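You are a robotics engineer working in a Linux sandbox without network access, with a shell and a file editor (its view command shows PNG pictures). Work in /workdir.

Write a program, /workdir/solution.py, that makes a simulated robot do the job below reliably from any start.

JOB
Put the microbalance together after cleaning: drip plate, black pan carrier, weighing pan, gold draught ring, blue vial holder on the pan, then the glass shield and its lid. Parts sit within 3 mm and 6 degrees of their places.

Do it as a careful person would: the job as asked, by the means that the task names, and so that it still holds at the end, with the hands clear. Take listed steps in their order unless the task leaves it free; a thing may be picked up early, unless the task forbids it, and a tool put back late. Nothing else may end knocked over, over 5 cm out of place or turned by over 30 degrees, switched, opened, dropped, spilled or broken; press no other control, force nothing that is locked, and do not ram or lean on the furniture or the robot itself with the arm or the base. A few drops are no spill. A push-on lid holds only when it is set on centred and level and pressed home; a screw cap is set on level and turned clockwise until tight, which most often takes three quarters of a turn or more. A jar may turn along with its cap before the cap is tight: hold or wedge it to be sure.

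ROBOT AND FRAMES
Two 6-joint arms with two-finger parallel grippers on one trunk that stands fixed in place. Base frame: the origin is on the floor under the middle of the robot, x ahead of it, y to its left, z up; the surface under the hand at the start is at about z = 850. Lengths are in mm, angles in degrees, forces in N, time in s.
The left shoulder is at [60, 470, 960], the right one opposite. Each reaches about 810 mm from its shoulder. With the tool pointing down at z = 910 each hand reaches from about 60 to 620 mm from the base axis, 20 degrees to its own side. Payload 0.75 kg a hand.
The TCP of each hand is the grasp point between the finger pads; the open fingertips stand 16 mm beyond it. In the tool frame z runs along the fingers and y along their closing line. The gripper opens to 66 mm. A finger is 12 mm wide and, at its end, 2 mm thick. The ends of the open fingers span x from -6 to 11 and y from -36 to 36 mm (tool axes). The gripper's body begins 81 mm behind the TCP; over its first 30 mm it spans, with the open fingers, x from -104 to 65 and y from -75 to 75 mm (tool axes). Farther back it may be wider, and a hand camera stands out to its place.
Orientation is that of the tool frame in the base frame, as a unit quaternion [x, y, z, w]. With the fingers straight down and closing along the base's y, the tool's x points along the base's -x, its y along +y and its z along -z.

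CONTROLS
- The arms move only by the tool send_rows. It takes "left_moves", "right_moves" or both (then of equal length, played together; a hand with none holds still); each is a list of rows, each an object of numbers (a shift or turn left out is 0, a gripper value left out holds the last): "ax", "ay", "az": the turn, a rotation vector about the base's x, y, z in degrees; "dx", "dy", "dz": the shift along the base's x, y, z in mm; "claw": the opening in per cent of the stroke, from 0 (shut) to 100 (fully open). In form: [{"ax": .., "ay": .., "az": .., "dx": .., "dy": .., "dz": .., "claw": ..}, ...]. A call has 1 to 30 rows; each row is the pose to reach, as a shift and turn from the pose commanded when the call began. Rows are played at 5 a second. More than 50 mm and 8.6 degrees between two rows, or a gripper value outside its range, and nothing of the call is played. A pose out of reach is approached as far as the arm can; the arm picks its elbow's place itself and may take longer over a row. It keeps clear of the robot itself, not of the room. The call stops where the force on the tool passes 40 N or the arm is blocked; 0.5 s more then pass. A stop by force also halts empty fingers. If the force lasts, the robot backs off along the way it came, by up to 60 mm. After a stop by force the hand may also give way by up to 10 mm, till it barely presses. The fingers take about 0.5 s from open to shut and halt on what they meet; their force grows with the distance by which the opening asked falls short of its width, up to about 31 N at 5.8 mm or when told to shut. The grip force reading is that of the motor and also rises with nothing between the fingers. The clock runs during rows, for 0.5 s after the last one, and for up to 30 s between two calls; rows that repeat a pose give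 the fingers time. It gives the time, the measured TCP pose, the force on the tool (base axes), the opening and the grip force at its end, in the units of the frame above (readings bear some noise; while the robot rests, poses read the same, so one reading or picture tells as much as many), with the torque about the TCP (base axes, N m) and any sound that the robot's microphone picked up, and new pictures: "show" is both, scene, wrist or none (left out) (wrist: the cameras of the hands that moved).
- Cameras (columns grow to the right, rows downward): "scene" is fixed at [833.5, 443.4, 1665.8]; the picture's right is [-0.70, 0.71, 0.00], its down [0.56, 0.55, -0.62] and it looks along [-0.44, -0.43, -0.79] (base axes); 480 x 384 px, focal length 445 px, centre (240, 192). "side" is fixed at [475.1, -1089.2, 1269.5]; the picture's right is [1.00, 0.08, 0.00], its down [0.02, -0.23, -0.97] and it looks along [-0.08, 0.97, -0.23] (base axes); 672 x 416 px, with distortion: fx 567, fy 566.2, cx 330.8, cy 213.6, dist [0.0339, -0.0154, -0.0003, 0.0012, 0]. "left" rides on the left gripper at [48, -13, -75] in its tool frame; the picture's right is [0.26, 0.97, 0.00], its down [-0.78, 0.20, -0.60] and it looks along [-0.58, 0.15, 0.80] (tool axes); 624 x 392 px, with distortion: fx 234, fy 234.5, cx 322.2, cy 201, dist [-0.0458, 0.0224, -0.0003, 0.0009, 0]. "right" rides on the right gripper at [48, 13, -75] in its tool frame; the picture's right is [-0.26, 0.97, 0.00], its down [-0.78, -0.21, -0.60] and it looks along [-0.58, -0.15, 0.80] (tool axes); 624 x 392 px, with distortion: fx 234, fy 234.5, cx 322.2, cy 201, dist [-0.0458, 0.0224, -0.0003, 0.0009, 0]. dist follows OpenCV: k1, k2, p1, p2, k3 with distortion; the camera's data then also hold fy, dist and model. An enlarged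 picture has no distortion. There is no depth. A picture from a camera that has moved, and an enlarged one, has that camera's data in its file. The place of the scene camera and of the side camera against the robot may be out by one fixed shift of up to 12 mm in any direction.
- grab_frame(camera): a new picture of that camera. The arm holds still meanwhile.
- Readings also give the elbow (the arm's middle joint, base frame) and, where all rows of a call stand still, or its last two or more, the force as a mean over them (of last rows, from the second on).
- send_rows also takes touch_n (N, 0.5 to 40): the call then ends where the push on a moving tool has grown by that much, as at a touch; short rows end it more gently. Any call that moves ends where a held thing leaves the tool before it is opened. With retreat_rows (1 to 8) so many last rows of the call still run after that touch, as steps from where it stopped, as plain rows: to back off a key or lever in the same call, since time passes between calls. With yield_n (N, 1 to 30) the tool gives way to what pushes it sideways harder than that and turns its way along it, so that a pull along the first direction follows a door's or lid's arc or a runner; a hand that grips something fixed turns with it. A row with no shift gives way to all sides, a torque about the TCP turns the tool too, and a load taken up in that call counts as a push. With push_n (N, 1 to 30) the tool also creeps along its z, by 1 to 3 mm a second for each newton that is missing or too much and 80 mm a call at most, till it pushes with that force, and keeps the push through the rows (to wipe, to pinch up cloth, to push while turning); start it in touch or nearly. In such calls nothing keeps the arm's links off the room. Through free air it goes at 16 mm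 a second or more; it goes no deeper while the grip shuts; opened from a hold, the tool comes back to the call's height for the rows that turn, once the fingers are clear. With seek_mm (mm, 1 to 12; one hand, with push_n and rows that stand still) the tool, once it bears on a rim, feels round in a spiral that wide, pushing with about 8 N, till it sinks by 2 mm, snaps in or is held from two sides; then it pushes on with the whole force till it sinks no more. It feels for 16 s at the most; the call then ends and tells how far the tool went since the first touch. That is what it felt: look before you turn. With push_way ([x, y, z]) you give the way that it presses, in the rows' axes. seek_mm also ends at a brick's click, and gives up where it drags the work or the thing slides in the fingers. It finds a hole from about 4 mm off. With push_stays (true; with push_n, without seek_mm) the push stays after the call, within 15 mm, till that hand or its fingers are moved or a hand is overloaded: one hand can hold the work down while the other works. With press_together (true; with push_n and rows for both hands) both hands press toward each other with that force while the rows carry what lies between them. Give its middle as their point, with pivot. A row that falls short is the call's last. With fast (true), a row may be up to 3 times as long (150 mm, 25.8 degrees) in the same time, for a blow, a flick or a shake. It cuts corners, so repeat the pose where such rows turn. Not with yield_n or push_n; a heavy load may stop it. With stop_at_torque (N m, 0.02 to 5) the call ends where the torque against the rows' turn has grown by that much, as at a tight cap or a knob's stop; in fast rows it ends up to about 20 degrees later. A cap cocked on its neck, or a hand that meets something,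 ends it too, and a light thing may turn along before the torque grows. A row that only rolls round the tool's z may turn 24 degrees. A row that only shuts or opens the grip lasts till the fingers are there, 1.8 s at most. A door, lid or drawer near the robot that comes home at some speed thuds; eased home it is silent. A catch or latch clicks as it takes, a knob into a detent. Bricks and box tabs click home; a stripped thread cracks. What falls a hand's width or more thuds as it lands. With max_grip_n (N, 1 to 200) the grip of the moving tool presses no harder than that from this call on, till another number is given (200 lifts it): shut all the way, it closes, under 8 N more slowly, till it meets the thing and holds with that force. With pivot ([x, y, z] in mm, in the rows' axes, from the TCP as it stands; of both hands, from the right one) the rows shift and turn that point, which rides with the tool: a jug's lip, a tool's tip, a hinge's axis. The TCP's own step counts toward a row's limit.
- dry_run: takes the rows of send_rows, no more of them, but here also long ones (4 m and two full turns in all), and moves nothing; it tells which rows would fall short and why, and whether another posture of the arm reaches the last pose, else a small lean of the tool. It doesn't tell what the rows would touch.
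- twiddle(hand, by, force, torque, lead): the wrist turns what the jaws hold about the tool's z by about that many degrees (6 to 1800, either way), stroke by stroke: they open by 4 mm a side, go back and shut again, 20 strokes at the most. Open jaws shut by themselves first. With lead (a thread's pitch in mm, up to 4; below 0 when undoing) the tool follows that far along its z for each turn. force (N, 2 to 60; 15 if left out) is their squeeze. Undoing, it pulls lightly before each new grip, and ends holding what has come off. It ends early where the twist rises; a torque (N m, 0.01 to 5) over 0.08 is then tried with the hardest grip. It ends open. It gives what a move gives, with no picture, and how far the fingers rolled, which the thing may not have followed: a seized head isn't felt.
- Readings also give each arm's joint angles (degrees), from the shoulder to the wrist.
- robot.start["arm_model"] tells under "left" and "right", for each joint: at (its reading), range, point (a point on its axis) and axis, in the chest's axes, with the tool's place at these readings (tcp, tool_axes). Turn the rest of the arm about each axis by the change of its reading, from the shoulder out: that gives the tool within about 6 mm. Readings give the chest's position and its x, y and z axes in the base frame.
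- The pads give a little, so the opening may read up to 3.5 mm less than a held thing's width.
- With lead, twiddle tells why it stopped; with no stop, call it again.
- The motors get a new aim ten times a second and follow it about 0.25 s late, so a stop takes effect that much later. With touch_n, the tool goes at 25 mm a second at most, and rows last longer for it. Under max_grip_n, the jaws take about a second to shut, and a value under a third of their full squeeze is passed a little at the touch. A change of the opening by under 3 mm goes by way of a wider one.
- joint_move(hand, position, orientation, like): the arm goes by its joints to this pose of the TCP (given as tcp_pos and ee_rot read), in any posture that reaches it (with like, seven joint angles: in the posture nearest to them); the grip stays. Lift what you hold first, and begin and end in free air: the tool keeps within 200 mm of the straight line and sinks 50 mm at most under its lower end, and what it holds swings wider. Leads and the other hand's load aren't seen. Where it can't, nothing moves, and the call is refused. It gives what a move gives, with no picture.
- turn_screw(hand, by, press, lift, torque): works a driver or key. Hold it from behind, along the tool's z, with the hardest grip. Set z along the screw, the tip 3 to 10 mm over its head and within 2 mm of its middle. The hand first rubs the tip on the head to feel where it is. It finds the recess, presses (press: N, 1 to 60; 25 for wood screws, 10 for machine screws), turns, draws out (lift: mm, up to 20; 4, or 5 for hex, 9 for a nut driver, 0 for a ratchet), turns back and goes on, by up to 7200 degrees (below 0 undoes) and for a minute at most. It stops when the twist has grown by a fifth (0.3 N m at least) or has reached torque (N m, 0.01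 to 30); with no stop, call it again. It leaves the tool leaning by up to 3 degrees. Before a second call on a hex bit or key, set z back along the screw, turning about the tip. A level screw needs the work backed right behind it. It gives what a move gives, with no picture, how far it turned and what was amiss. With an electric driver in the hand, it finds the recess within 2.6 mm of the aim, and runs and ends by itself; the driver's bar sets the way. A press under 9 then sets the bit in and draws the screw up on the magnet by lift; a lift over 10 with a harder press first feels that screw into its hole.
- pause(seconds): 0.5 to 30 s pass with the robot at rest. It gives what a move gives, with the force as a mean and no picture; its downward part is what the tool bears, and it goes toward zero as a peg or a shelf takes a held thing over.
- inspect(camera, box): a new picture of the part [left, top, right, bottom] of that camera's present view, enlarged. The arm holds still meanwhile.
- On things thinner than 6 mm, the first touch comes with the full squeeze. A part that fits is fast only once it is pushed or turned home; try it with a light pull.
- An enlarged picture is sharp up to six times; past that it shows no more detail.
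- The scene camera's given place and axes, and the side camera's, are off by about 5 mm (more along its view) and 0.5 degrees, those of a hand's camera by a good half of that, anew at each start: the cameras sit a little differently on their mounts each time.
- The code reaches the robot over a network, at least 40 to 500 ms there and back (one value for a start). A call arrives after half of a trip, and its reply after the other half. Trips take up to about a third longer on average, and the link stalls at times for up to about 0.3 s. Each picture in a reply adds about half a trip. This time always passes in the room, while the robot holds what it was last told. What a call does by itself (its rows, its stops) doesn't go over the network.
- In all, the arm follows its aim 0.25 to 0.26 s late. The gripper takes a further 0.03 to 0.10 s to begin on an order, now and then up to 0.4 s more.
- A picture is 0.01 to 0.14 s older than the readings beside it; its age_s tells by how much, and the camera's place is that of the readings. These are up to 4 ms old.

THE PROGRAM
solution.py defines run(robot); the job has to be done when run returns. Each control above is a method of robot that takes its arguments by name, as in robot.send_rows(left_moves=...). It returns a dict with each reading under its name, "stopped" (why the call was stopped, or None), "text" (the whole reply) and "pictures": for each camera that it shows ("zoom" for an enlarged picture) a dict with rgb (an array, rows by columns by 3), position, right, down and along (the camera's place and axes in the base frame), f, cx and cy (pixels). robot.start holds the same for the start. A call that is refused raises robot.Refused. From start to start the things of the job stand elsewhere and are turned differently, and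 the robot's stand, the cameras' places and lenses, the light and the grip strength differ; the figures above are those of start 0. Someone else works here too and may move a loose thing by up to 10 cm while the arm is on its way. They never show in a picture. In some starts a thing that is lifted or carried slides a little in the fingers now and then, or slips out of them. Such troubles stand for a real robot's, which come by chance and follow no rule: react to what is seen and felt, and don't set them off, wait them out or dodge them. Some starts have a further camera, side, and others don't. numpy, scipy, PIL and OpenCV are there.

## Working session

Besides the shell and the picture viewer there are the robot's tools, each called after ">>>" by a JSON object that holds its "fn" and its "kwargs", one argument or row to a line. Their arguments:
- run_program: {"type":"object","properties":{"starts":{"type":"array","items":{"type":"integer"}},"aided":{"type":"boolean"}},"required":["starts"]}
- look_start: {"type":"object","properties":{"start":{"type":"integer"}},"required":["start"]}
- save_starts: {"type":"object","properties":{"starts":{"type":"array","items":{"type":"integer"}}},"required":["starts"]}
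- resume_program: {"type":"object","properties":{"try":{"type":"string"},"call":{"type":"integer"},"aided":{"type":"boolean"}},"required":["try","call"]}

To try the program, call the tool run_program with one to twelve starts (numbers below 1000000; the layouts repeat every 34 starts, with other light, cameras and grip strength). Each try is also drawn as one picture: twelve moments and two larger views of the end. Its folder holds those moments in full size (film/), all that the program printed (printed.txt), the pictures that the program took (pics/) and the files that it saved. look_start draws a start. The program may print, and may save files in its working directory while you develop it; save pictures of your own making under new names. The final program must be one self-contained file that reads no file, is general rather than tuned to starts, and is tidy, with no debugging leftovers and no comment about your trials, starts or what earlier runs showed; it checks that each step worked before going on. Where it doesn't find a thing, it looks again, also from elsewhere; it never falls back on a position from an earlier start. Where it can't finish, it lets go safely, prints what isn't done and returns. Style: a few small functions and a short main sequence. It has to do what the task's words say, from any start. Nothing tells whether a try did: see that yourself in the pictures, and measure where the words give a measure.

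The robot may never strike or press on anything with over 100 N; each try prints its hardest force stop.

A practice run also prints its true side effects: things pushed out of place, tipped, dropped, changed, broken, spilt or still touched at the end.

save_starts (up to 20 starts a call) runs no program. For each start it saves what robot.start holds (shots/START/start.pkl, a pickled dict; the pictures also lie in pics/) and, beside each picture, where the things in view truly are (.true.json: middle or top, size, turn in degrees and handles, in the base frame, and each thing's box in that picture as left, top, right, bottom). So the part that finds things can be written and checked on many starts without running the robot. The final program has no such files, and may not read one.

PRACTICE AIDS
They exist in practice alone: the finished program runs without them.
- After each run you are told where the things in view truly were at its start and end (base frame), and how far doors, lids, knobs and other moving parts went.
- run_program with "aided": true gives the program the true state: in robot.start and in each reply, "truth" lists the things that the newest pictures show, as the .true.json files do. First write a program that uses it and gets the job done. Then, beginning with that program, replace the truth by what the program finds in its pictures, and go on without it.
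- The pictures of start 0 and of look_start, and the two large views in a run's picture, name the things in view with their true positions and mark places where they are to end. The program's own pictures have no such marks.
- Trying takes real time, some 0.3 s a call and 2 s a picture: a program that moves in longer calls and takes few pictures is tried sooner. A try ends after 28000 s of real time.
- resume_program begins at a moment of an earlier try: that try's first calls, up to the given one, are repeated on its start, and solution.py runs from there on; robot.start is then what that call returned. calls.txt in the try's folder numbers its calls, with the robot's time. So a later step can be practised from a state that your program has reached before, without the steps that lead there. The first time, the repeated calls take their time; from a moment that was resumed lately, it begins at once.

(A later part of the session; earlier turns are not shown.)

```bash
cd /workdir && ls && wc -l src/*.py && cat tools/build.py
```

```text
dev
pics
runs
shots
solution.py
src
src_v1
src_v2
start0
tools
view
   69 src/1_shapes.py
  180 src/2_geometry.py
  153 src/3_vision.py
  164 src/4_arm.py
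   78 src/5_search.py
  192 src/6_bench.py
  169 src/7_plan.py
  171 src/8_handle.py
 1176 total
import os,sys,re
os.chdir('/workdir')
def source(final=False):
    s=''.join(open('src/'+f).read() for f in sorted(os.listdir('src')) if f.endswith('.py'))
    if final: return ''.join(l for l in s.splitlines(True) if '#DBG' not in l)
    return s+'\n\n'+open('dev/hook.py').read()
if __name__=='__main__':
    s=source('final' in sys.argv)
    for a in sys.argv[1:]:
        if a.endswith('.py'): s+='\n'+open(a).read()
    open('solution.py','w').write(s); compile(s,'solution.py','exec'); print(len(s.splitlines()),'lines')
```

```bash
cd /workdir && cat src/1_*.py src/2_*.py src/3_*.py
```

```text
"""Puts the microbalance together.

The parts are bodies of revolution whose edges are fitted to the cameras' pictures. The same fit tells where
a hand truly is and how a part sits in it; between two looks the arm goes by its own readings.
Lengths are in mm and angles in degrees. A part's origin is the middle of its foot.
"""
import itertools
from collections import namedtuple

import cv2
import numpy as np
from numpy.linalg import inv, norm
from scipy.spatial import ConvexHull
from scipy.spatial.transform import Rotation


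def box(xs, ys, zs):
    return np.array(list(itertools.product(xs, ys, zs)), float)


# ---------------------------------------------------------------- what things look like

BENCH_Z = 850.0

# outlines: sections (radius, height). hover, entry, seat: heights of the foot over the bench when it is clear of
# the parts below, when it comes into its fit and when it is home. wall, pad: radius and height at which it is
# gripped. width, jaw: its thickness there, and the opening that goes round it. slants: how it can lie when fallen.
Shape = namedtuple('Shape', 'outlines hover entry seat wall pad width jaw slants')
SHAPES = {
    'drip plate': Shape([[(9.5, 0), (42, 0), (42, 14), (40, 14), (40, 2.5), (27.8, 2.5), (27.8, 7), (26.5, 8.5),
                          (9.5, 8.5)]], 100, 63, 52, 41, 10, 2, 13, ()),
    'pan carrier': Shape([[(0, 0), (9, 0), (9, 15), (19, 15), (19, 23), (18, 24), (0, 24)]],
                         100, 86, 68, 0, 20, 38, 52, (56, 90, 180)),
    'weighing pan': Shape([[(0, 0), (25, 0), (25, 14), (24, 15), (20, 15), (19, 13.5), (19, 8), (0, 8)]],
                          106, 92, 86.5, 0, 9, 50, 62, (90, 180)),
    'draught ring': Shape([[(28.5, 0), (31.5, 0), (31.5, 46), (29.5, 46), (28.5, 45)]],
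                          113, 61, 54.5, 0, 33, 63, 66, (90,)),
    'vial holder': Shape([[(0, 0), (18, 0), (18, 4), (10, 4), (10, 40), (7.5, 40), (6.5, 39), (6.5, 6), (0, 6)]],
                         115, 101.5, 94.5, 0, 27, 20, 34, (102,)),
    'glass shield': Shape([[(44.8, 0), (48.2, 0), (48.2, 6), (44.8, 6)],
                           [(44.8, 94), (48.2, 94), (48.2, 100), (44.8, 100)]],
                          114, 60, 52, 46.5, 86, 3.4, 18, (90,)),
    'shield lid': Shape([[(0, 0), (40, 0), (40, 7), (50, 7), (50, 10), (49, 11), (9, 11), (9, 18), (12, 18),
                          (12, 32), (11, 33), (0, 33)]], 166, 152, 145, 0, 24, 24, 38, ()),
}
ALIKE_AT_BOTH_ENDS = ('draught ring', 'glass shield')

# The balance and the fume cell behind it, from the foot of the balance's pin; its display faces -x.
BALANCE = [[(0, 51), (53, 51), (53, 59), (50.2, 59), (48.7, 57.5), (48.7, 52), (9, 52), (9, 61), (7, 63), (3, 63),
            (3, 85), (2, 86), (0, 86)]]
HOUSING = np.vstack([box([-116], [-64, 64], [5, 20]), box([-64, 60], [-64, 64], [5, 50.9])])
FIXTURES = [box([-400, 200], [-900, 900], [-50, 0]), box([115, 200], [-900, 900], [0, 700]),
            box([75, 125], [-232, -168], [245, 345])]
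WORKTOP = np.array([[-285, -480], [115, 520]])
WITHIN_REACH = np.array([[330, -350], [730, 450]])  # in the base frame: where the balance is looked for

# The hand, in the tool frame. A finger is given as if the gripper were shut.
FINGER = np.vstack([box([-1.2, 8.5], [0, 2.4], [15.4]), box([-11, 14.5], [2.7, 14], [-12]),
                    box([-23, 30], [6, 26], [-45]), box([-27, 30], [6, 30], [-75])])
FINGER_EDGES = np.array([[[5, -0.1, 15.45], [-1, 0, 15.35]], [[-1.53, -0.06, 14.27], [-19.81, 4.98, -36.55]],
                         [[8.59, 2.45, 14.64], [14.12, 14.1, -12.44]], [[1.49, 2, -4.23], [-7.97, 4.57, -30.67]],
                         [[2.47, 1.92, -2.99], [5.66, 3.57, -19.48]]])
PALM = [box([-37, 37], [-55, 55], [-100, -78]), box([-30, 30], [-30, 30], [-215, -100]),
        box([-104, -30], [-24, 24], [-150, -85])]
HAND_CAMERA = box([37, 66], [-26, 26], [-100, -68])
PAD = np.array([4.0, 0, 12])
STROKE = 66.0


# ---------------------------------------------------------------- geometry

UP = np.array([0, 0, 1.0])


def pose(place=(0, 0, 0), axes=np.eye(3)):
    T = np.eye(4)
    T[:3, :3], T[:3, 3] = axes, place
    return T


def apply(T, points):
    return np.asarray(points, float) @ T[:3, :3].T + T[:3, 3]


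def unit(v):
    return v / (norm(v, axis=-1, keepdims=True) + 1e-12)


def euler(order, *angles):
    R = np.eye(3)
    for axis, angle in zip(order, np.radians(angles)):
        c, s = np.cos(angle), np.sin(angle)
        R = R @ ([[c, -s, 0], [s, c, 0], [0, 0, 1]] if axis == 'Z' else [[c, 0, s], [0, 1, 0], [-s, 0, c]])
    return R


def turn_between(A, B):
    """The rotation vector that takes the axes of pose A to those of pose B."""
    return Rotation.from_matrix(B[:3, :3] @ A[:3, :3].T).as_rotvec(degrees=True)


def twist(turn, shift, pivot):
    R = Rotation.from_rotvec(turn, degrees=True).as_matrix()
    return pose(pivot + shift - R @ pivot, R)


def raised(T, by):
    return pose((0, 0, by)) @ T


def bearing(v):
    return np.degrees(np.arctan2(v[1], v[0]))


def lean(T):
    return float(np.degrees(np.arccos(min(1, T[2, 2]))))


def circle(radius, z, step):
    a = np.linspace(0, 2 * np.pi, max(12, int(2 * np.pi * radius / step)), endpoint=False)
    return np.c_[radius * np.cos(a), radius * np.sin(a), np.full_like(a, z)]


def faces(points):
    return np.unique(ConvexHull(points).equations.round(6), axis=0)


def skin(hulls, step=9):
    """Points spread over convex hulls."""
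    points = np.vstack([np.linspace(a, b, 30) for hull in hulls for a, b in itertools.combinations(hull, 2)])
    depth = np.min([(points @ f[:, :3].T + f[:, 3]).max(1) for f in map(faces, hulls)], axis=0)
    points = points[depth > -0.5]
    return points[np.unique((points / step).round(), axis=0, return_index=True)[1]]


class Frame:
    """A pose, which may ride on another frame."""

    def __init__(self, local=np.eye(4), parent=None):
        self.local, self.parent = np.array(local), parent

    @property
    def T(self):
        return self.parent.T @ self.local if self.parent else self.local

    @property
    def place(self):
        return self.T[:3, 3].copy()

    def put(self, T):
        self.local = inv(self.parent.T) @ T if self.parent else np.array(T)

    def attach(self, parent):
        T, self.parent = self.T, parent
        self.put(T)

    def rides_on(self, other):
        return self is other or bool(self.parent and self.parent.rides_on(other))


class Body(Frame):
    """A solid of revolved outlines and convex hulls, with straight edges on it."""

    def __init__(self, outlines=(), hulls=(), lines=(), parent=None):
        super().__init__(parent=parent)
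        self.outlines = [np.array(outline, float) for outline in outlines]
        self.hulls = [faces(hull) for hull in hulls]
        self.lines = lines
        rims = [rim for outline in outlines for rim in outline]
        self.tops = [a for a in rims if not any(b != a and b[0] >= a[0] and b[1] >= a[1] for b in rims)]
        self.corners = np.vstack([*hulls, *(circle(r, z, 15) for o in self.outlines for r, z in o)])

    def edges(self, eye, step):
        """Points along the edges and contours as seen from the eye, and their tangents, in the body's frame."""
        points, tangents, lines = [], [], list(self.lines)
        far, toward = norm(eye[:2]), np.arctan2(eye[1], eye[0])
        for outline in self.outlines:
            out = unit(np.roll(outline, -1, 0) - outline)[:, ::-1] * [1, -1]
            outline = outline + 0.03 * unit(out + np.roll(out, 1, 0))
            for (r, z), (r2, z2), normal in zip(outline, np.roll(outline, -1, 0), out):
                if r > 1:
                    points.append(circle(r, z, step))
                    tangents.append(np.cross([0, 0, 1], points[-1]) / r)
                if normal[0] > 0.99 and z2 - z > 2.5 and far > r:
                    for a in toward + np.arccos(r / far) * np.array([-1, 1]):
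                        lines.append([[q * np.cos(a), q * np.sin(a), h] for q, h in ((r + 0.02, z), (r2 + 0.02, z2))])
        for a, b in np.array(lines):
            count = max(1, int(norm(b - a) / step))
            points.append(np.linspace(a, b, 2 * count + 1)[1::2])
            tangents.append(np.tile(unit(b - a), (count, 1)))
        return np.vstack(points), np.vstack(tangents)

    def hides(self, points, eye):
        """Which of the points this body hides from the eye."""
        points, eye = apply(inv(self.T), points), apply(inv(self.T), eye)
        middle = self.corners.mean(0)
        near = norm(np.cross(unit(eye - points), eye - middle), axis=1) < norm(self.corners - middle, axis=1).max() + 2
        p, d = points[near], eye - points[near]
        hit = np.zeros(len(p), bool)
        for f in self.hulls:
            slope = d @ f[:, :3].T + 1e-9
            t = -(p @ f[:, :3].T + f[:, 3]) / slope
            hit |= np.where(slope < 0, t, 0).max(1).clip(0) < np.where(slope > 0, t, 1).min(1).clip(None, 1)
        dd, pd, pp = ((u[:, :2] * v[:, :2]).sum(1, keepdims=True) for u, v in ((d, d), (p, d), (p, p)))
        for outline in self.outlines:
            (r, z), (dr, dz) = outline.T, (np.roll(outline, -1, 0) - outline + [0, 1e-6]).T
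            t, dt = (z - p[:, 2:]) / (d[:, 2:] + 1e-9), dz / (d[:, 2:] + 1e-9)
            a, b, c = dd * dt ** 2 - dr ** 2 + 1e-15, (dd * t + pd) * dt - r * dr, dd * t ** 2 + 2 * pd * t + pp - r ** 2
            root = np.sqrt((b * b - a * c).clip(0))
            for u in ((-b - root) / a, (-b + root) / a):
                hit |= ((root > 0) & (u >= 0) & (u <= 1) & (t + u * dt > 0) & (t + u * dt < 1)).any(1)
        near[near] = hit
        return near

    def distance(self, points):
        """How far the points keep from the body. All that lies between its foot and a revolved top counts as solid."""
        p = apply(inv(self.T), points)
        gaps = [np.max([norm(p[:, :2], axis=1) - r, p[:, 2] - z, -p[:, 2]], axis=0) for r, z in self.tops]
        return np.min(gaps + [(p @ f[:, :3].T + f[:, 3]).max(1) for f in self.hulls], axis=0)


class Part(Body):
    def __init__(self, name):
        self.name, self.shape = name, SHAPES[name]
        super().__init__(self.shape.outlines)
        self.radius, self.height = np.vstack(self.outlines).max(0)
        self.home, self.failed = False, []

    @property
    def fallen(self):
        return lean(self.T) > 35

    @property
    def middle(self):
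        return apply(self.T, (0, 0, self.height / 2))

    def lying(self, place, slant=0, heading=0):
        """Its pose when it rests on a place and leans that far toward the heading."""
        axes = euler('ZY', heading, slant)
        return pose(place - np.r_[axes[:2, 2] * self.height / 2, (self.corners @ axes[2]).min()], axes)

    def reversed(self):
        return self.T @ pose((0, 0, self.height), euler('Y', 180))


def gaps(points, obstacles):
    return np.min([obstacle.distance(points) for obstacle in obstacles], axis=0)


# ---------------------------------------------------------------- fitting bodies to pictures

Edges = namedtuple('Edges', 'view body points pixels normals pull')
Freedom = namedtuple('Freedom', 'frame moves pivot')
RANDOM = np.random.default_rng(0)


def picture_pose(picture):
    u, _, v = np.linalg.svd(np.c_[picture['right'], picture['down'], picture['along']])
    return pose(picture['position'], u @ v)


class View:
    """A picture without distortion, its gradients and the frame of the camera that took it."""

    def __init__(self, picture, camera):
        self.camera, self.f, self.rgb = camera, picture['f'], picture['rgb']
        self.centre = np.array([picture['cx'], picture['cy']]) - 0.5
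        self.size = np.array(self.rgb.shape[1::-1])
        if picture.get('dist') is not None:
            lens, ideal = (np.array([[self.f, 0, self.centre[0]], [0, fy, self.centre[1]], [0, 0, 1]])
                           for fy in (picture['fy'], self.f))
            maps = cv2.initUndistortRectifyMap(lens, np.array(picture['dist'], float), None, ideal,
                                               self.rgb.shape[1::-1], cv2.CV_32FC1)
            self.rgb = cv2.remap(self.rgb, *maps, cv2.INTER_CUBIC, borderMode=cv2.BORDER_REPLICATE)
        self.tone = cv2.GaussianBlur(np.sqrt(self.rgb.astype(np.float32) + 10) * 22, (0, 0), 0.8)
        self.gx, self.gy = cv2.Scharr(self.tone, -1, 1, 0) / 32, cv2.Scharr(self.tone, -1, 0, 1) / 32
        self.noise = max(0.3, float(np.percentile(np.sqrt((self.gx ** 2 + self.gy ** 2).mean(2)), 30)))

    def project(self, points):
        p = apply(inv(self.camera.T), points)
        depth = p[..., 2].clip(1)
        return self.centre + self.f * p[..., :2] / depth[..., None], depth

    def edges(self, body, solids, spacing, framed=True):
        """The edges of a body that should show here. `pull` is the pixels across an edge per mm of shift."""
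        T, axes, eye = body.T, self.camera.T[:3, :3], self.camera.place
        step = max(0.7, spacing * norm(apply(T, body.corners.mean(0)) - eye) / self.f)
        points, tangents = body.edges(apply(inv(T), eye), step)
        points, tangents = apply(T, points), tangents @ T[:3, :3].T
        pixels, depth = self.project(points)
        shown = (depth > 10) & (((pixels > 2) & (pixels < self.size - 3)).all(1) | (not framed))
        for solid in solids:
            if shown.any():
                shown[shown] = ~solid.hides(points[shown], eye)
        across = np.cross(points - eye, tangents)[shown] @ axes
        across /= norm(across[:, :2], axis=1, keepdims=True) + 1e-12
        pull = across @ axes.T * (self.f / depth[shown])[:, None]
        return Edges(self, body, points[shown], pixels[shown], across[:, :2], pull)

    def peaks(self, edges, reach):
        """Offsets and strengths of the picture's edges that run along the given ones, within `reach` pixels."""
        steps = np.arange(-reach - 1, reach + 2)
        x, y = np.float32(edges.pixels.T[..., None] + edges.normals.T[..., None] * steps)
        gx, gy = (cv2.remap(g, x, y, cv2.INTER_LINEAR) for g in (self.gx, self.gy))
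        nx, ny = np.float32(edges.normals.T[..., None, None])
        across, along = (np.sqrt((g ** 2).mean(2)) for g in (gx * nx + gy * ny, gx * ny - gy * nx))
        before, here, after = across[:, :-2], across[:, 1:-1], across[:, 2:]
        clear = (here - 1.5 * along[:, 1:-1] - self.noise).clip(0) * ((here > before) & (here >= after))
        offset = steps[1:-1] + (clear > 0) * 0.5 * (before - after) / np.minimum(before - 2 * here + after, -1e-6)
        best = np.argsort(-clear, axis=1)[:, :max(4, reach // 4)]
        return (np.take_along_axis(a, best, 1) for a in (np.float32(offset), clear / (clear + 3 * self.noise)))


def free(frame, shift=0.0, turn=0.0, pivot=None, axes=np.eye(3)):
    """Lets a fit move a frame; shift and turn are the likely errors of its present pose, along the given axes."""
    spread = np.r_[np.ones(3) * turn, np.ones(3) * shift]
    return Freedom(frame, (np.kron(np.eye(2), axes) * spread)[:, spread > 0], frame.place if pivot is None else pivot)


def slopes(edges, freedoms):
    """Pixels across each edge for a unit step of each freedom."""
    return np.hstack([(edges.body.rides_on(frame) - edges.view.camera.rides_on(frame))
                      * np.c_[np.radians(np.cross(edges.points - pivot, edges.pull)), edges.pull] @ moves
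                      for frame, moves, pivot in freedoms])


def best_step(J, offsets, strengths, reach, count, done, gain=0.15):
    """Anneals `count` random guesses; gives the step that lays most edges on peaks, and each edge's support."""
    size, rows, grid = J.shape[1], np.arange(len(J)), np.arange(-reach, reach + 0.1, 0.5, dtype=np.float32)

    def scatter(n, pixels):
        spread = inv(np.eye(size) + J.T @ J / len(J) * min(size, 6) / pixels ** 2)
        return RANDOM.standard_normal((n, size)) @ np.linalg.cholesky(spread).T

    x = np.vstack([np.zeros(size), scatter(count - 1, reach / 1.5)])
    for width in np.geomspace(max(reach / 6, 1), 0.8, 4 if count > 1 else 2).tolist():
        near = strengths[:, None] * np.exp(-0.5 * ((grid[:, None] - offsets[:, None]) / width) ** 2)
        weights, aims = near.max(2), np.take_along_axis(offsets, near.argmax(2), 1)
        weights[:, [0, -1]] = 0
        for _ in range(4):
            moved = np.float32(x) @ J.T
            at = np.rint((moved + reach) * 2).astype(int).clip(0, 4 * reach)
            w = weights[rows, at]
            score = gain * w.sum(1) - 0.5 * ((x + done) ** 2).sum(1)
            stiff = np.eye(size) + gain / width ** 2 * ((w[:, None] * J.T) @ J)
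            force = gain / width ** 2 * (w * (aims[rows, at] - moved)) @ J - (x + done)
            x = x + np.linalg.solve(stiff, force[..., None])[..., 0]
        order = np.argsort(-score)
        step, support, keep = x[order[0]], w[order[0]], x[order[:max(1, count // 6)]]
        x = np.vstack([keep, np.repeat(keep, 2, 0) + scatter(2 * len(keep), 3 * width)]) if count > 1 else keep
    return step, support, inv(stiff[order[0]])


def fit(views, bodies, solids, freedoms, reach, spacing=5):
    """Moves the free frames till the bodies' edges lie on those of the pictures, up to `reach` pixels away."""
    done = np.zeros(sum(f.moves.shape[1] for f in freedoms))
    stages = [(r, min(400, 8 * r)) for r in (reach, reach // 3, reach // 8) if r > 5] + [(4, 1), (3, 1)]
    for reach, count in stages:
        seen = [view.edges(body, solids, spacing * (1 + (reach > 30))) for view in views for body in bodies]
        seen = [edges for edges in seen if len(edges.points)]
        if not seen:
            return
        J = np.float32(np.vstack([slopes(edges, freedoms) for edges in seen]))
        offsets, strengths = map(np.vstack, zip(*(edges.view.peaks(edges, reach) for edges in seen)))
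        step, _, cov = best_step(J, offsets, strengths, reach, count, done)
        done += step
        for frame, moves, pivot in freedoms:
            motion, step = moves @ step[:moves.shape[1]], step[moves.shape[1]:]
            frame.put(twist(motion[:3], motion[3:], pivot) @ frame.T)
    return cov


def match(views, bodies, solids):
    """The share of the bodies' unhidden edges that the pictures bear out."""
    support = [np.zeros(0)]
    for view, body in itertools.product(views, bodies):
        edges = view.edges(body, solids, 4)
        if len(edges.points):
            offsets, strengths = view.peaks(edges, 3)
            support.append((strengths * np.exp(-0.5 * offsets ** 2)).max(1))
    support = np.concatenate(support)
    return float(support.sum() / (len(support) + 5))


class Camera(Frame):
    def __init__(self, robot, name, parent=None):
        super().__init__(parent=parent)
        self.robot, self.name = robot, name
        self.put(picture_pose(robot.start['pictures'][name]))
        self.first = View(robot.start['pictures'][name], self)

    def look(self, points=None, margin=8):
        """A new picture, enlarged on the given points with a margin in pixels."""
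        size = self.first.size
        pixels = np.array([(0, 0), size]) if points is None else self.first.project(points)[0].clip(0, size)
        low, high = pixels.min(0), pixels.max(0)
        span = size * np.clip(((high - low + 2 * margin) / size).max(), 1 / 6, 1)
        corner = np.clip((low + high - span) / 2, 0, size - span)
        reply = self.robot.inspect(camera=self.name, box=[int(v) for v in (*corner, *(corner + span))])
        return View(reply['pictures']['zoom'], self)
```

```bash
cd /workdir && cat src/4_*.py src/5_*.py src/6_*.py
```

```text
# ---------------------------------------------------------------- the arms

REACH = 590  # from shoulder to wrist, short of the full stretch
SLACK = np.array([0.03, 0.15, 0.08, 0.1, 0.1, 0.3])  # smaller moves of the joints are not worth making
FINGER_SKIN, PALM_SKIN = skin([FINGER], 8), skin(PALM + [HAND_CAMERA], 14)


class Trouble(Exception):
    """A step did not work out."""


class Arm:
    """One arm. Its joints are: turn, shoulder, elbow (both from upright), forearm roll, wrist pitch, tool roll."""

    def __init__(self, robot, side):
        self.robot, self.side = robot, side
        model = robot.start['arm_model'][side]
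        chain = np.array([model['point'][1], model['point'][3], model['point'][5], model['tcp']])
        self.shoulder = chain[0] + robot.start['chest position']
        self.upper, self.fore, self.hand = norm(np.diff(chain, axis=0), axis=1)
        self.read = Frame()
        self.tool = Frame(parent=self.read)
        self.fingers = [Body(hulls=[FINGER * [1, s, 1]], lines=FINGER_EDGES * [1, s, 1], parent=self.tool)
                        for s in (1, -1)]
        self.links = [Body(hulls=[box([-35, 35], [-35, 35], [0, length])]) for length in (self.upper, self.fore)]
        self.links.append(Body(hulls=PALM))
        self.solids = self.fingers + self.links
        self.aim, self.trim, self.load, self.sighted = None, np.zeros(6), None, False
        self.note(robot.start)
        self.camera = Camera(robot, side, self.tool)

    def note(self, reply):
        axes = Rotation.from_quat(reply[self.side + '_ee_rot']).as_matrix()
        self.read.local = pose(reply[self.side + '_tcp_pos'], axes)
        self.opening, self.angles = reply[self.side + '_gripper_width'], reply[self.side + '_joint angles']
        self.q = self.joints(self.tool.T)
        for finger, s in zip(self.fingers, (1, -1)):
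            finger.local = pose((0, s * self.opening / 2, 0))
        self.pose_links(self.q)

    def pose_links(self, q):
        for link, T in zip(self.links, (*self.chain(q)[:2], self.true_pose(q))):
            link.local = T

    def chain(self, q):
        """The poses of the upper arm, the forearm and the tool as it would be read."""
        upper = pose(self.shoulder, euler('ZY', q[0], q[1]))
        fore = upper @ pose((0, 0, self.upper), euler('Y', q[2]))
        return upper, fore, fore @ pose((0, 0, self.fore), euler('ZYZ', *q[3:])) @ pose((0, 0, self.hand))

    def true_pose(self, q):
        return self.chain(q)[2] @ self.tool.local

    def wrist(self, T):
        return apply(T @ inv(self.tool.local), (0, 0, -self.hand)) - self.shoulder

    def joints(self, T):
        """The joint angles that truly bring the tool to T, or as near as the arm reaches."""
        x, y, z = self.wrist(T)
        a, b = self.upper, self.fore
        bend = np.arccos(np.clip((x * x + y * y + z * z - a * a - b * b) / (2 * a * b), -1, 1))
        rise = np.arctan2(np.hypot(x, y), z) - np.arctan2(b * np.sin(bend), a + b * np.cos(bend))
        q = np.degrees([np.arctan2(y, x), rise, bend])
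        R = euler('ZY', q[0], q[1] + q[2]).T @ (T @ inv(self.tool.local))[:3, :3]
        return np.r_[q, np.degrees([np.arctan2(R[1, 2], R[0, 2]), np.arccos(R[2, 2]), np.arctan2(R[2, 1], -R[2, 0])])]

    def within_reach(self, T, limit=REACH):
        """T, drawn in level toward the shoulder if the arm would be overstretched."""
        wrist = self.wrist(T)
        excess = norm(wrist[:2]) - np.sqrt(max(0, limit ** 2 - wrist[2] ** 2))
        return pose((*(-max(0, excess) * unit(wrist[:2])), 0)) @ T

    def skin(self, opening, load=None):
        """Points on the hand, and on the part that it holds, in the tool frame."""
        finger = FINGER_SKIN + [0, opening / 2, 0]
        held = [apply(load.local, circle(load.radius, z, 8)) for z in (0, load.height)] if load else []
        return np.vstack([finger, finger * [1, -1, 1], PALM_SKIN, *held])

    def line(self, start, end):
        """Joint angles along the straight way between two poses."""
        turn, shift = turn_between(start, end), (end - start)[:3, 3]
        parts = np.linspace(0, 1, int(norm(shift) / 25) + 2)[1:]
        return [self.joints(self.within_reach(twist(turn * t, shift * t, start[:3, 3]) @ start, 600)) for t in parts]

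    def engage(self):
        """Gives the arm a known command, from which its rows count. It has none at first and after a stop."""
        self.aim = self.led(self.q, 0)
        T = self.chain(self.aim)[2]
        self.note(self.robot.joint_move(hand=self.side, position=T[:3, 3].tolist(), like=list(self.angles),
                                        orientation=Rotation.from_matrix(T[:3, :3]).as_quat().tolist()))

    def send(self, rows):
        reply = self.robot.send_rows(**{self.side + '_moves': rows})
        self.note(reply)
        if reply['stopped']:
            self.aim, self.trim = None, np.zeros(6)
            raise Trouble(reply['stopped'])

    def led(self, q, sense):
        """The command that moves the joints to q in the given sense, against their sag and friction."""
        weight = (self.upper * np.sin(np.radians(q[1])) + self.fore * np.sin(np.radians(q[1] + q[2]))) / 600
        sag = np.array([0, -1.95 * weight, -0.35, 0, -0.15, 0])
        return q + self.trim + sag + sense * np.array([0.12, 0.25 + 1.25 * weight, 0.38, 0.1, 0.15, 0.1])

    def ramp(self, a, b, step):
        """Tool poses from one set of joint angles to another, at most `step` mm and 7 degrees apart."""
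        poses = [self.chain(q)[2] for q in np.linspace(a, b, 5)]
        count = max(max(norm((B - A)[:3, 3]) / step, norm(turn_between(A, B)) / 7) for A, B in zip(poses, poses[1:]))
        return [self.chain(q)[2] for q in np.linspace(a, b, int(4 * count) + 2)[1:]]

    def drive(self, path, step=35):
        """Takes the joints through the path. Before a joint turns back, its play is taken up."""
        if self.aim is None:
            self.engage()
        poses, q = [self.chain(self.aim)[2]], self.q
        for target in path:
            sense = np.sign(target - q) * (abs(target - q) > SLACK)
            if abs(self.led(q, sense) - self.aim).max() > 0.45:
                poses += self.ramp(self.aim, self.led(q, sense), 20)
                self.aim = self.led(q, sense)
            poses += self.ramp(self.aim, self.led(target, sense), step)
            self.aim, q = self.led(target, sense), target
        poses += poses[-1:] * 3
        for i in range(0, len(poses) - 1, 30):
            steps = [np.r_[(T - poses[i])[:3, 3], turn_between(poses[i], T)].tolist() for T in poses[i + 1:i + 31]]
            self.send([dict(zip(('dx', 'dy', 'dz', 'ax', 'ay', 'az'), s)) for s in steps])
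        trace('      joints', sense.astype(int), (q - self.q).round(2).tolist())  #DBG
        self.trim = (self.trim + 0.6 * (q - self.q).clip(-0.5, 0.5)).clip(-0.7, 0.7)

    def miss(self, goal, point):
        return apply(goal, point) - apply(self.tool.T, point)

    def shift(self, goal, point, give=0.9, step=10):
        """One straight move that brings a point of the tool to where the goal pose has it.

        The shoulder is the coarsest joint. It is kept still where a lean of up to `give` makes up for that.
        """
        trace('  shift', self.miss(goal, point), round(norm(turn_between(self.tool.T, goal)), 1))  #DBG
        axis, pivot = euler('Z', self.q[0])[:, 1], apply(goal, point)
        q = min((self.joints(twist(axis * a, 0, pivot) @ goal) for a in np.linspace(-give, give, 41)),
                key=lambda q: abs(q[1] - self.q[1]))
        self.drive([q] if abs(q[1] - self.q[1]) < SLACK[1] else self.line(self.tool.T, goal), step)
        trace('    left', self.miss(goal, point))  #DBG

    def home_in(self, goal, point, across):
        """Corrects the tool's pose till the point is that near to its goal sideways, or as near as it comes."""
        for leeway in [1] * 5 + [1.25, 1.5, 1.75, 2, 2.5, 3, 3]:
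            miss, turn = self.miss(goal, point), norm(turn_between(self.tool.T, goal))
            if max(norm(miss[:2]) / across, abs(miss[2]) / 2.5, turn / 2) < leeway:
                return
            self.shift(goal, point)
        raise Trouble('the %s hand does not come to its goal' % self.side)

    def lower(self, goal, point, stride, up=UP):
        """Goes straight down to the goal in strides, each correcting the last, and ends early where it is held up."""
        stalls = 0
        while self.miss(goal, point) @ up < -0.9 and stalls < 2:
            height = -self.miss(goal, point) @ up
            drop = min(height, stride, 2 + height / 2)
            self.shift(pose(up * (height - drop)) @ goal, point, give=2, step=4)
            stalls = stalls + 1 if height + self.miss(goal, point) @ up < 0.35 * drop else 0

    def jaws(self, opening):
        self.send([{'claw': float(np.clip(100 * opening / STROKE, 0, 100))}] * 3)
# ---------------------------------------------------------------- searching

CELL, TILE = 2, 100  # a search map's cells in mm, and the cells along a tile that shares one template


def doubled(x, y):
    """A direction without its sign, as the cosine and sine of twice its angle."""
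    return np.stack([x * x - y * y, 2 * x * y], -1)


def votes(view, body, stances, corner, tiles, blur):
    """For each stance of the body, a map of how well the picture's edges agree with it when shifted to each cell."""
    field = doubled(view.gx, view.gy).mean(2)
    field = cv2.GaussianBlur(field / (norm(field, axis=2, keepdims=True) + (4 * view.noise) ** 2), (0, 0), blur)
    lens = np.array([[view.f, 0, view.centre[0]], [0, view.f, view.centre[1]], [0, 0, 1]]) @ inv(view.camera.T)[:3]
    maps, was, side = np.zeros((len(stances), tiles[1] * TILE, tiles[0] * TILE), np.float32), body.T, CELL * TILE
    for (total, stance), i, j in itertools.product(zip(maps, stances), *map(range, tiles)):
        origin, half = np.r_[corner + side * np.array([i, j]), 0], np.array([side, side, 0]) / 2
        pixels = view.project(stance[:3, 3] + origin + box([0, side], [0, side], [0, 50]))[0]
        if (pixels.max(0) < 0).any() or (pixels.min(0) > view.size).any():
            continue
        body.put(pose(origin + half) @ stance)
        edges = view.edges(body, [body], 3 + 2 * blur, framed=False)
        tile = total[j * TILE:(j + 1) * TILE, i * TILE:(i + 1) * TILE]
        for point, normal in zip(edges.points - half, np.float32(doubled(*edges.normals.T))):
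            warp = lens @ np.array([[CELL, 0, point[0]], [0, CELL, point[1]], [0, 0, point[2]], [0, 0, 1]])
            seen = cv2.warpPerspective(field, warp, (TILE, TILE), flags=cv2.WARP_INVERSE_MAP | cv2.INTER_LINEAR)
            tile += seen @ normal
        tile /= len(edges.points) + 10
    body.put(was)
    return maps


def spread(maps, cells):
    return np.array([cv2.dilate(m, np.ones((cells, cells))) for m in maps])


def likely_poses(views, body, stances, area, blur=0.5, allowed=None, count=3):
    """The stances, shifted within an area, that the pictures speak most for: all cameras together, then each."""
    low, high = area
    tiles, maps = np.ceil((high - low) / (CELL * TILE) - 1e-6).astype(int), {}
    corner = (low + high - tiles * CELL * TILE) / 2
    for view in views:
        maps[view.camera] = np.maximum(maps.get(view.camera, 0), votes(view, body, stances, corner, tiles, blur))
    maps, poses = list(maps.values()), []
    for total in [sum(m + 3 * spread(m, 5) for m in maps)] * (len(maps) > 1) + maps:
        which, y, x = np.nonzero((total == spread(total, 9)) & (total > 0))
        shifts = np.c_[corner + CELL * np.c_[x, y], 0 * x]
        inside = ((shifts[:, :2] >= low) & (shifts[:, :2] <= high)).all(1) & (allowed(shifts) if allowed else True)
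        for i in np.flatnonzero(inside)[np.argsort(-total[which, y, x][inside])[:count]]:
            T = pose(shifts[i]) @ stances[which[i]]
            poses += [T] * all(norm((T - other)[:3] @ [0, 0, 60, 1]) > 6 for other in poses)
    return poses


def best_of(frames, guesses, refine, least, enough=0.55):
    """Refines one guess after another from the same beginning, and leaves the frames as the best one had them.

    Tells whether any scored the least that is asked; if none did, the frames are as before.
    """
    def restore(state):
        for frame, local in zip(frames, state):
            frame.local = local

    beginning = [frame.local for frame in frames]
    best = (least, beginning)
    for guess in guesses:
        restore(beginning)
        score = refine(guess)
        trace('    guess', *brief(guess), round(score, 2))  #DBG
        if score > best[0]:
            best = (score, [frame.local for frame in frames])
        if score > enough:
            break
    restore(best[1])
    return best[1] is not beginning


# ---------------------------------------------------------------- seeing the bench

SURE = 0.33  # the share of its edges by which a body counts as seen
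WILD, ROUGH, FINE = 12, 5, 1.5  # how far a hand's true pose is in doubt: at first, after a long and after a short move


class Bench:
    """All that is known about the room: the arms, the cameras, the balance and the parts."""

    def __init__(self, robot):
        self.arms = [Arm(robot, side) for side in ('left', 'right')]
        self.cameras = [Camera(robot, name) for name in ('scene', 'side') if name in robot.start['pictures']]
        self.balance = Body(BALANCE, [HOUSING])
        self.room = Body(hulls=FIXTURES, parent=self.balance)
        self.parts = [Part(name) for name in SHAPES]
        self.found = []
        for arm in self.arms:
            fit([arm.camera.first], arm.fingers, [], [free(arm.camera, 3, 0.2)], reach=25, spacing=3)

    def resting(self, but=None):
        return [body for body in self.found if body is not but and not body.parent]

    def solids(self, also=None):
        return list({*self.found, *filter(None, [also]), *(solid for arm in self.arms for solid in arm.solids)})

    def seat(self, part):
        return self.balance.place + [0, 0, part.shape.seat]

    def overview(self):
        """Enlarged pictures of one stretch of the worktop after another from each fixed camera."""
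        (x0, y0), (x1, y1) = WORKTOP
        cuts = np.linspace(y0, y1, 5)
        return [camera.look(apply(self.balance.T, box([x0, x1], [a, b], [0, 80])), 10)
                for camera in self.cameras for a, b in zip(cuts, cuts[1:])]

    def credit(self, views, body):
        """How well the pictures bear a body out, where it may be hidden from a camera by something unknown."""
        solids = self.solids(body)
        each = [match([v for v in views if v.camera is camera], [body], solids) for camera in {v.camera for v in views}]
        return 0.4 * match(views, [body], solids) + 0.6 * max(each)

    def find_balance(self, views):
        def refine(T):
            self.balance.put(T)
            for view in views:
                fit([view], [self.balance], solids, [free(view.camera, 8, 0.5)], 18, spacing=3)
            return match(views, [self.balance], solids)

        solids = self.solids(self.balance)
        guesses = likely_poses(views, self.balance, [pose((0, 0, BENCH_Z))], WITHIN_REACH)
        if not best_of([self.balance, *self.cameras], guesses, refine, SURE, 0.45):
            raise Trouble('the balance is not to be seen')
        self.found.append(self.balance)

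    def guesses(self, views, part):
        """Poses for a part, and how odd each is: first on its foot, then lying anyhow, then on top of the balance."""
        def vacant(shifts):
            return gaps(origin + shifts + 6 * UP, self.resting(but=part)) > 0.8 * part.radius - 10

        origin, shape = self.balance.place, part.shape
        for T in likely_poses(views, part, [pose(origin)], WORKTOP, allowed=vacant):
            yield T, 0
        for heights, area, odd in (([0], WORKTOP, 0.04), ({52, shape.seat}, np.outer([-100, 100], [1, 1]), 0.1)):
            stances = [part.lying(origin + height * UP, slant, heading) for height in heights
                       for slant in (0, *shape.slants) for heading in range(0, 360, 20 if slant % 180 else 360)]
            for T in likely_poses(views, part, stances, area, blur=1.5, count=6):
                yield T, odd

    def trust(self, views, part):
        """The credit of a part's pose, less if a hand has been there in vain."""
        visits = sum(norm((move.start @ inv(move.grip))[:3, 3] - part.place) < 6 for move in part.failed)
        return self.credit(views, part) - 0.07 * min(2, visits)

    def find_part(self, views, part):
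        """Searches for a part. One that is alike at both ends is taken to have fallen away from where it was."""
        def refine(guess):
            T, odd = guess
            part.put(T)
            for shift, turn, reach in ((5, 8, 30), (2, 3, 8)) if odd else (((3, 3, 0), 0, 8),):
                fit(views, [part], self.solids(part), [free(part, shift, turn, part.middle)], reach, spacing=4)
            return self.trust(views, part) - odd

        was = part.place
        if best_of([part], self.guesses(views, part), refine, SURE, 0.5):
            self.found.append(part)
            if part.name in ALIKE_AT_BOTH_ENDS and part.fallen and (part.middle - was)[:2] @ part.T[:2, 2] < 0:
                part.put(part.reversed())

    def calibrate(self, views):
        """Fits the fixed cameras and all that has been found to each other."""
        bodies = self.resting()
        freedoms = [free(camera, 4, 0.4) for camera in self.cameras] + [free(b, (2, 2, 0)) for b in bodies[1:]]
        fit(views, bodies, self.solids(), freedoms, 10)

    def update(self, views):
        """Checks that the parts in sight are where they were, and searches for the others, the plainest first."""
        on_top = [part for part in self.parts if part.home][-1:]
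        loose = sorted((part for part in self.parts if not part.home), key=lambda part: -part.radius - part.height)
        for part in on_top + loose:
            if part in self.found and (self.credit if part.home else self.trust)(views, part) < SURE + 0.05:
                part.home = False
                self.found.remove(part)
        for part in loose + on_top:
            if part not in self.found:
                trace('  search', part.name)  #DBG
                self.find_part(views, part)
                self.calibrate(views)
                trace('found', part.name, part in self.found, *brief(part.T), 'TRUE', [_S['truth'].get(part.name, {}).get(k) for k in ('centre', 'tilt')]) if part.failed or lean(part.T) > 0.1 or part not in self.found else 0  #DBG
        shown('update', self, views, self.found)  #DBG

    def sight_hand(self, arm):
        """Finds the hand's true pose roughly, from a wide picture of all that its camera sees. Gives the picture."""
        view, bodies, solids = arm.camera.look(), self.resting(), self.solids()

        def refine(reach):
            fit([view], bodies, solids, [free(arm.tool, WILD, 2.5)], reach)
            return match([view], bodies, solids)

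        arm.sighted |= best_of([arm.tool], (48, 24, 72), refine, SURE, 0.45)
        shown('sight_hand', self, [view], bodies, arm)  #DBG
        return view

    def sight_part(self, arm, part, doubt):
        """Finds the hand's true pose, which is in doubt by so many mm, from how its camera sees a resting part."""
        view = arm.camera.look(apply(part.T, part.corners), 22 * doubt)
        bodies, solids, T = self.resting(), self.solids(), part.T
        before('sight_part', self, [view], arm, part, doubt)  #DBG

        def guesses():
            yield T
            yield from likely_poses([view], part, [T], np.outer([-4, 4], [doubt, doubt]), blur=2)

        def refine(seen):
            arm.tool.put(T @ inv(seen) @ arm.tool.T)
            if doubt > FINE:
                fit([view], bodies, solids, [free(arm.tool, doubt, 2.5)], 48)
            fit([view], bodies, solids, [free(arm.tool, FINE, 0.7), free(part, (1, 1, 0))], 12)
            return match([view], [part], solids)

        seen = best_of([arm.tool, part], guesses(), refine, SURE, 0.5)
        shown('sight_part', self, [view], [part], arm)  #DBG
        if not seen:
            raise Trouble('the %s is not where it was' % part.name)

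    def close_ups(self, arm, points, doubt):
        """Pictures of the points from the hand's camera and the fixed ones, and freedoms for the fixed ones' aim."""
        views = [arm.camera.look(points, 8 * doubt)] + [camera.look(points, 2.5 * doubt) for camera in self.cameras]
        return views, [free(camera, turn=0.02) for camera in self.cameras]

    def sight_load(self, arm, place, doubt):
        """Finds how the held part lies in the hand, and the hand's true pose over the place where it is to go."""
        part, solids = arm.load, self.solids()
        views, aims = self.close_ups(arm, np.vstack([apply(part.T, part.corners), place + circle(55, 0, 20)]), doubt)
        before('sight_load', self, views, arm, place, doubt)  #DBG

        def in_hand(scale):
            axes = euler('Z', bearing(arm.tool.T[:3, 1]) - 90)
            turn = np.array([4 if part.shape.wall else 1, 5, 0])
            return free(part, scale * np.array([2.5, 0.5, 2.5]), scale * turn, apply(arm.tool.T, PAD), axes)

        def refine(slip):
            if slip:
                part.local = twist([0, slip[0], 0], 0, PAD) @ part.local @ pose((0, 0, -slip[1]))
                fit(views[:1], [part], solids, [in_hand(1)], 45)
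            if doubt > FINE:
                fit(views, self.found, solids, [free(arm.tool, doubt, 2.5)], 72)
            fit(views, self.found, solids, [free(arm.tool, FINE, 0.7), in_hand(0.5), *aims], 12)
            return min(match(views[:1], [part], solids), self.credit(views[1:], part)) + (0.04 if slip else 0.06)

        slips = [None] * (doubt == FINE) + list(itertools.product((0, 12, -12, 25, -25), (0, 6)))
        seen = best_of([arm.tool, part, *self.cameras], slips, refine, SURE, 0.5)
        shown('sight_load', self, views, [part, self.balance], arm)  #DBG
        if not seen:
            raise Trouble('the %s cannot be made out in the hand' % part.name)

    def check_home(self, arm, part):
        """Measures how a part that was let go on the balance sits there."""
        views, aims = self.close_ups(arm, np.vstack([apply(part.T, part.corners), part.place + circle(55, 0, 20)]), 3)

        def refine(spread):
            freedoms = [free(arm.tool, FINE, 0.7), free(part, spread, (spread, spread, 0)), *aims]
            fit(views, self.found, self.solids(), freedoms, 9 * spread)
            return match(views, [part], self.solids())

        seen = best_of([arm.tool, part, *self.cameras], (2, 5, 5), refine, SURE, 0.5)
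        part.home = seen and norm(part.place - self.seat(part)) < 2.5 and lean(part.T) < 4
        shown('released', self, views, [p for p in self.parts if p.home or p is part], arm)  #DBG
        trace('result', part.name, part.home, part.place - self.seat(part), round(lean(part.T), 1))  #DBG
        if not part.home:
            raise Trouble('the %s does not sit right' % part.name)
```

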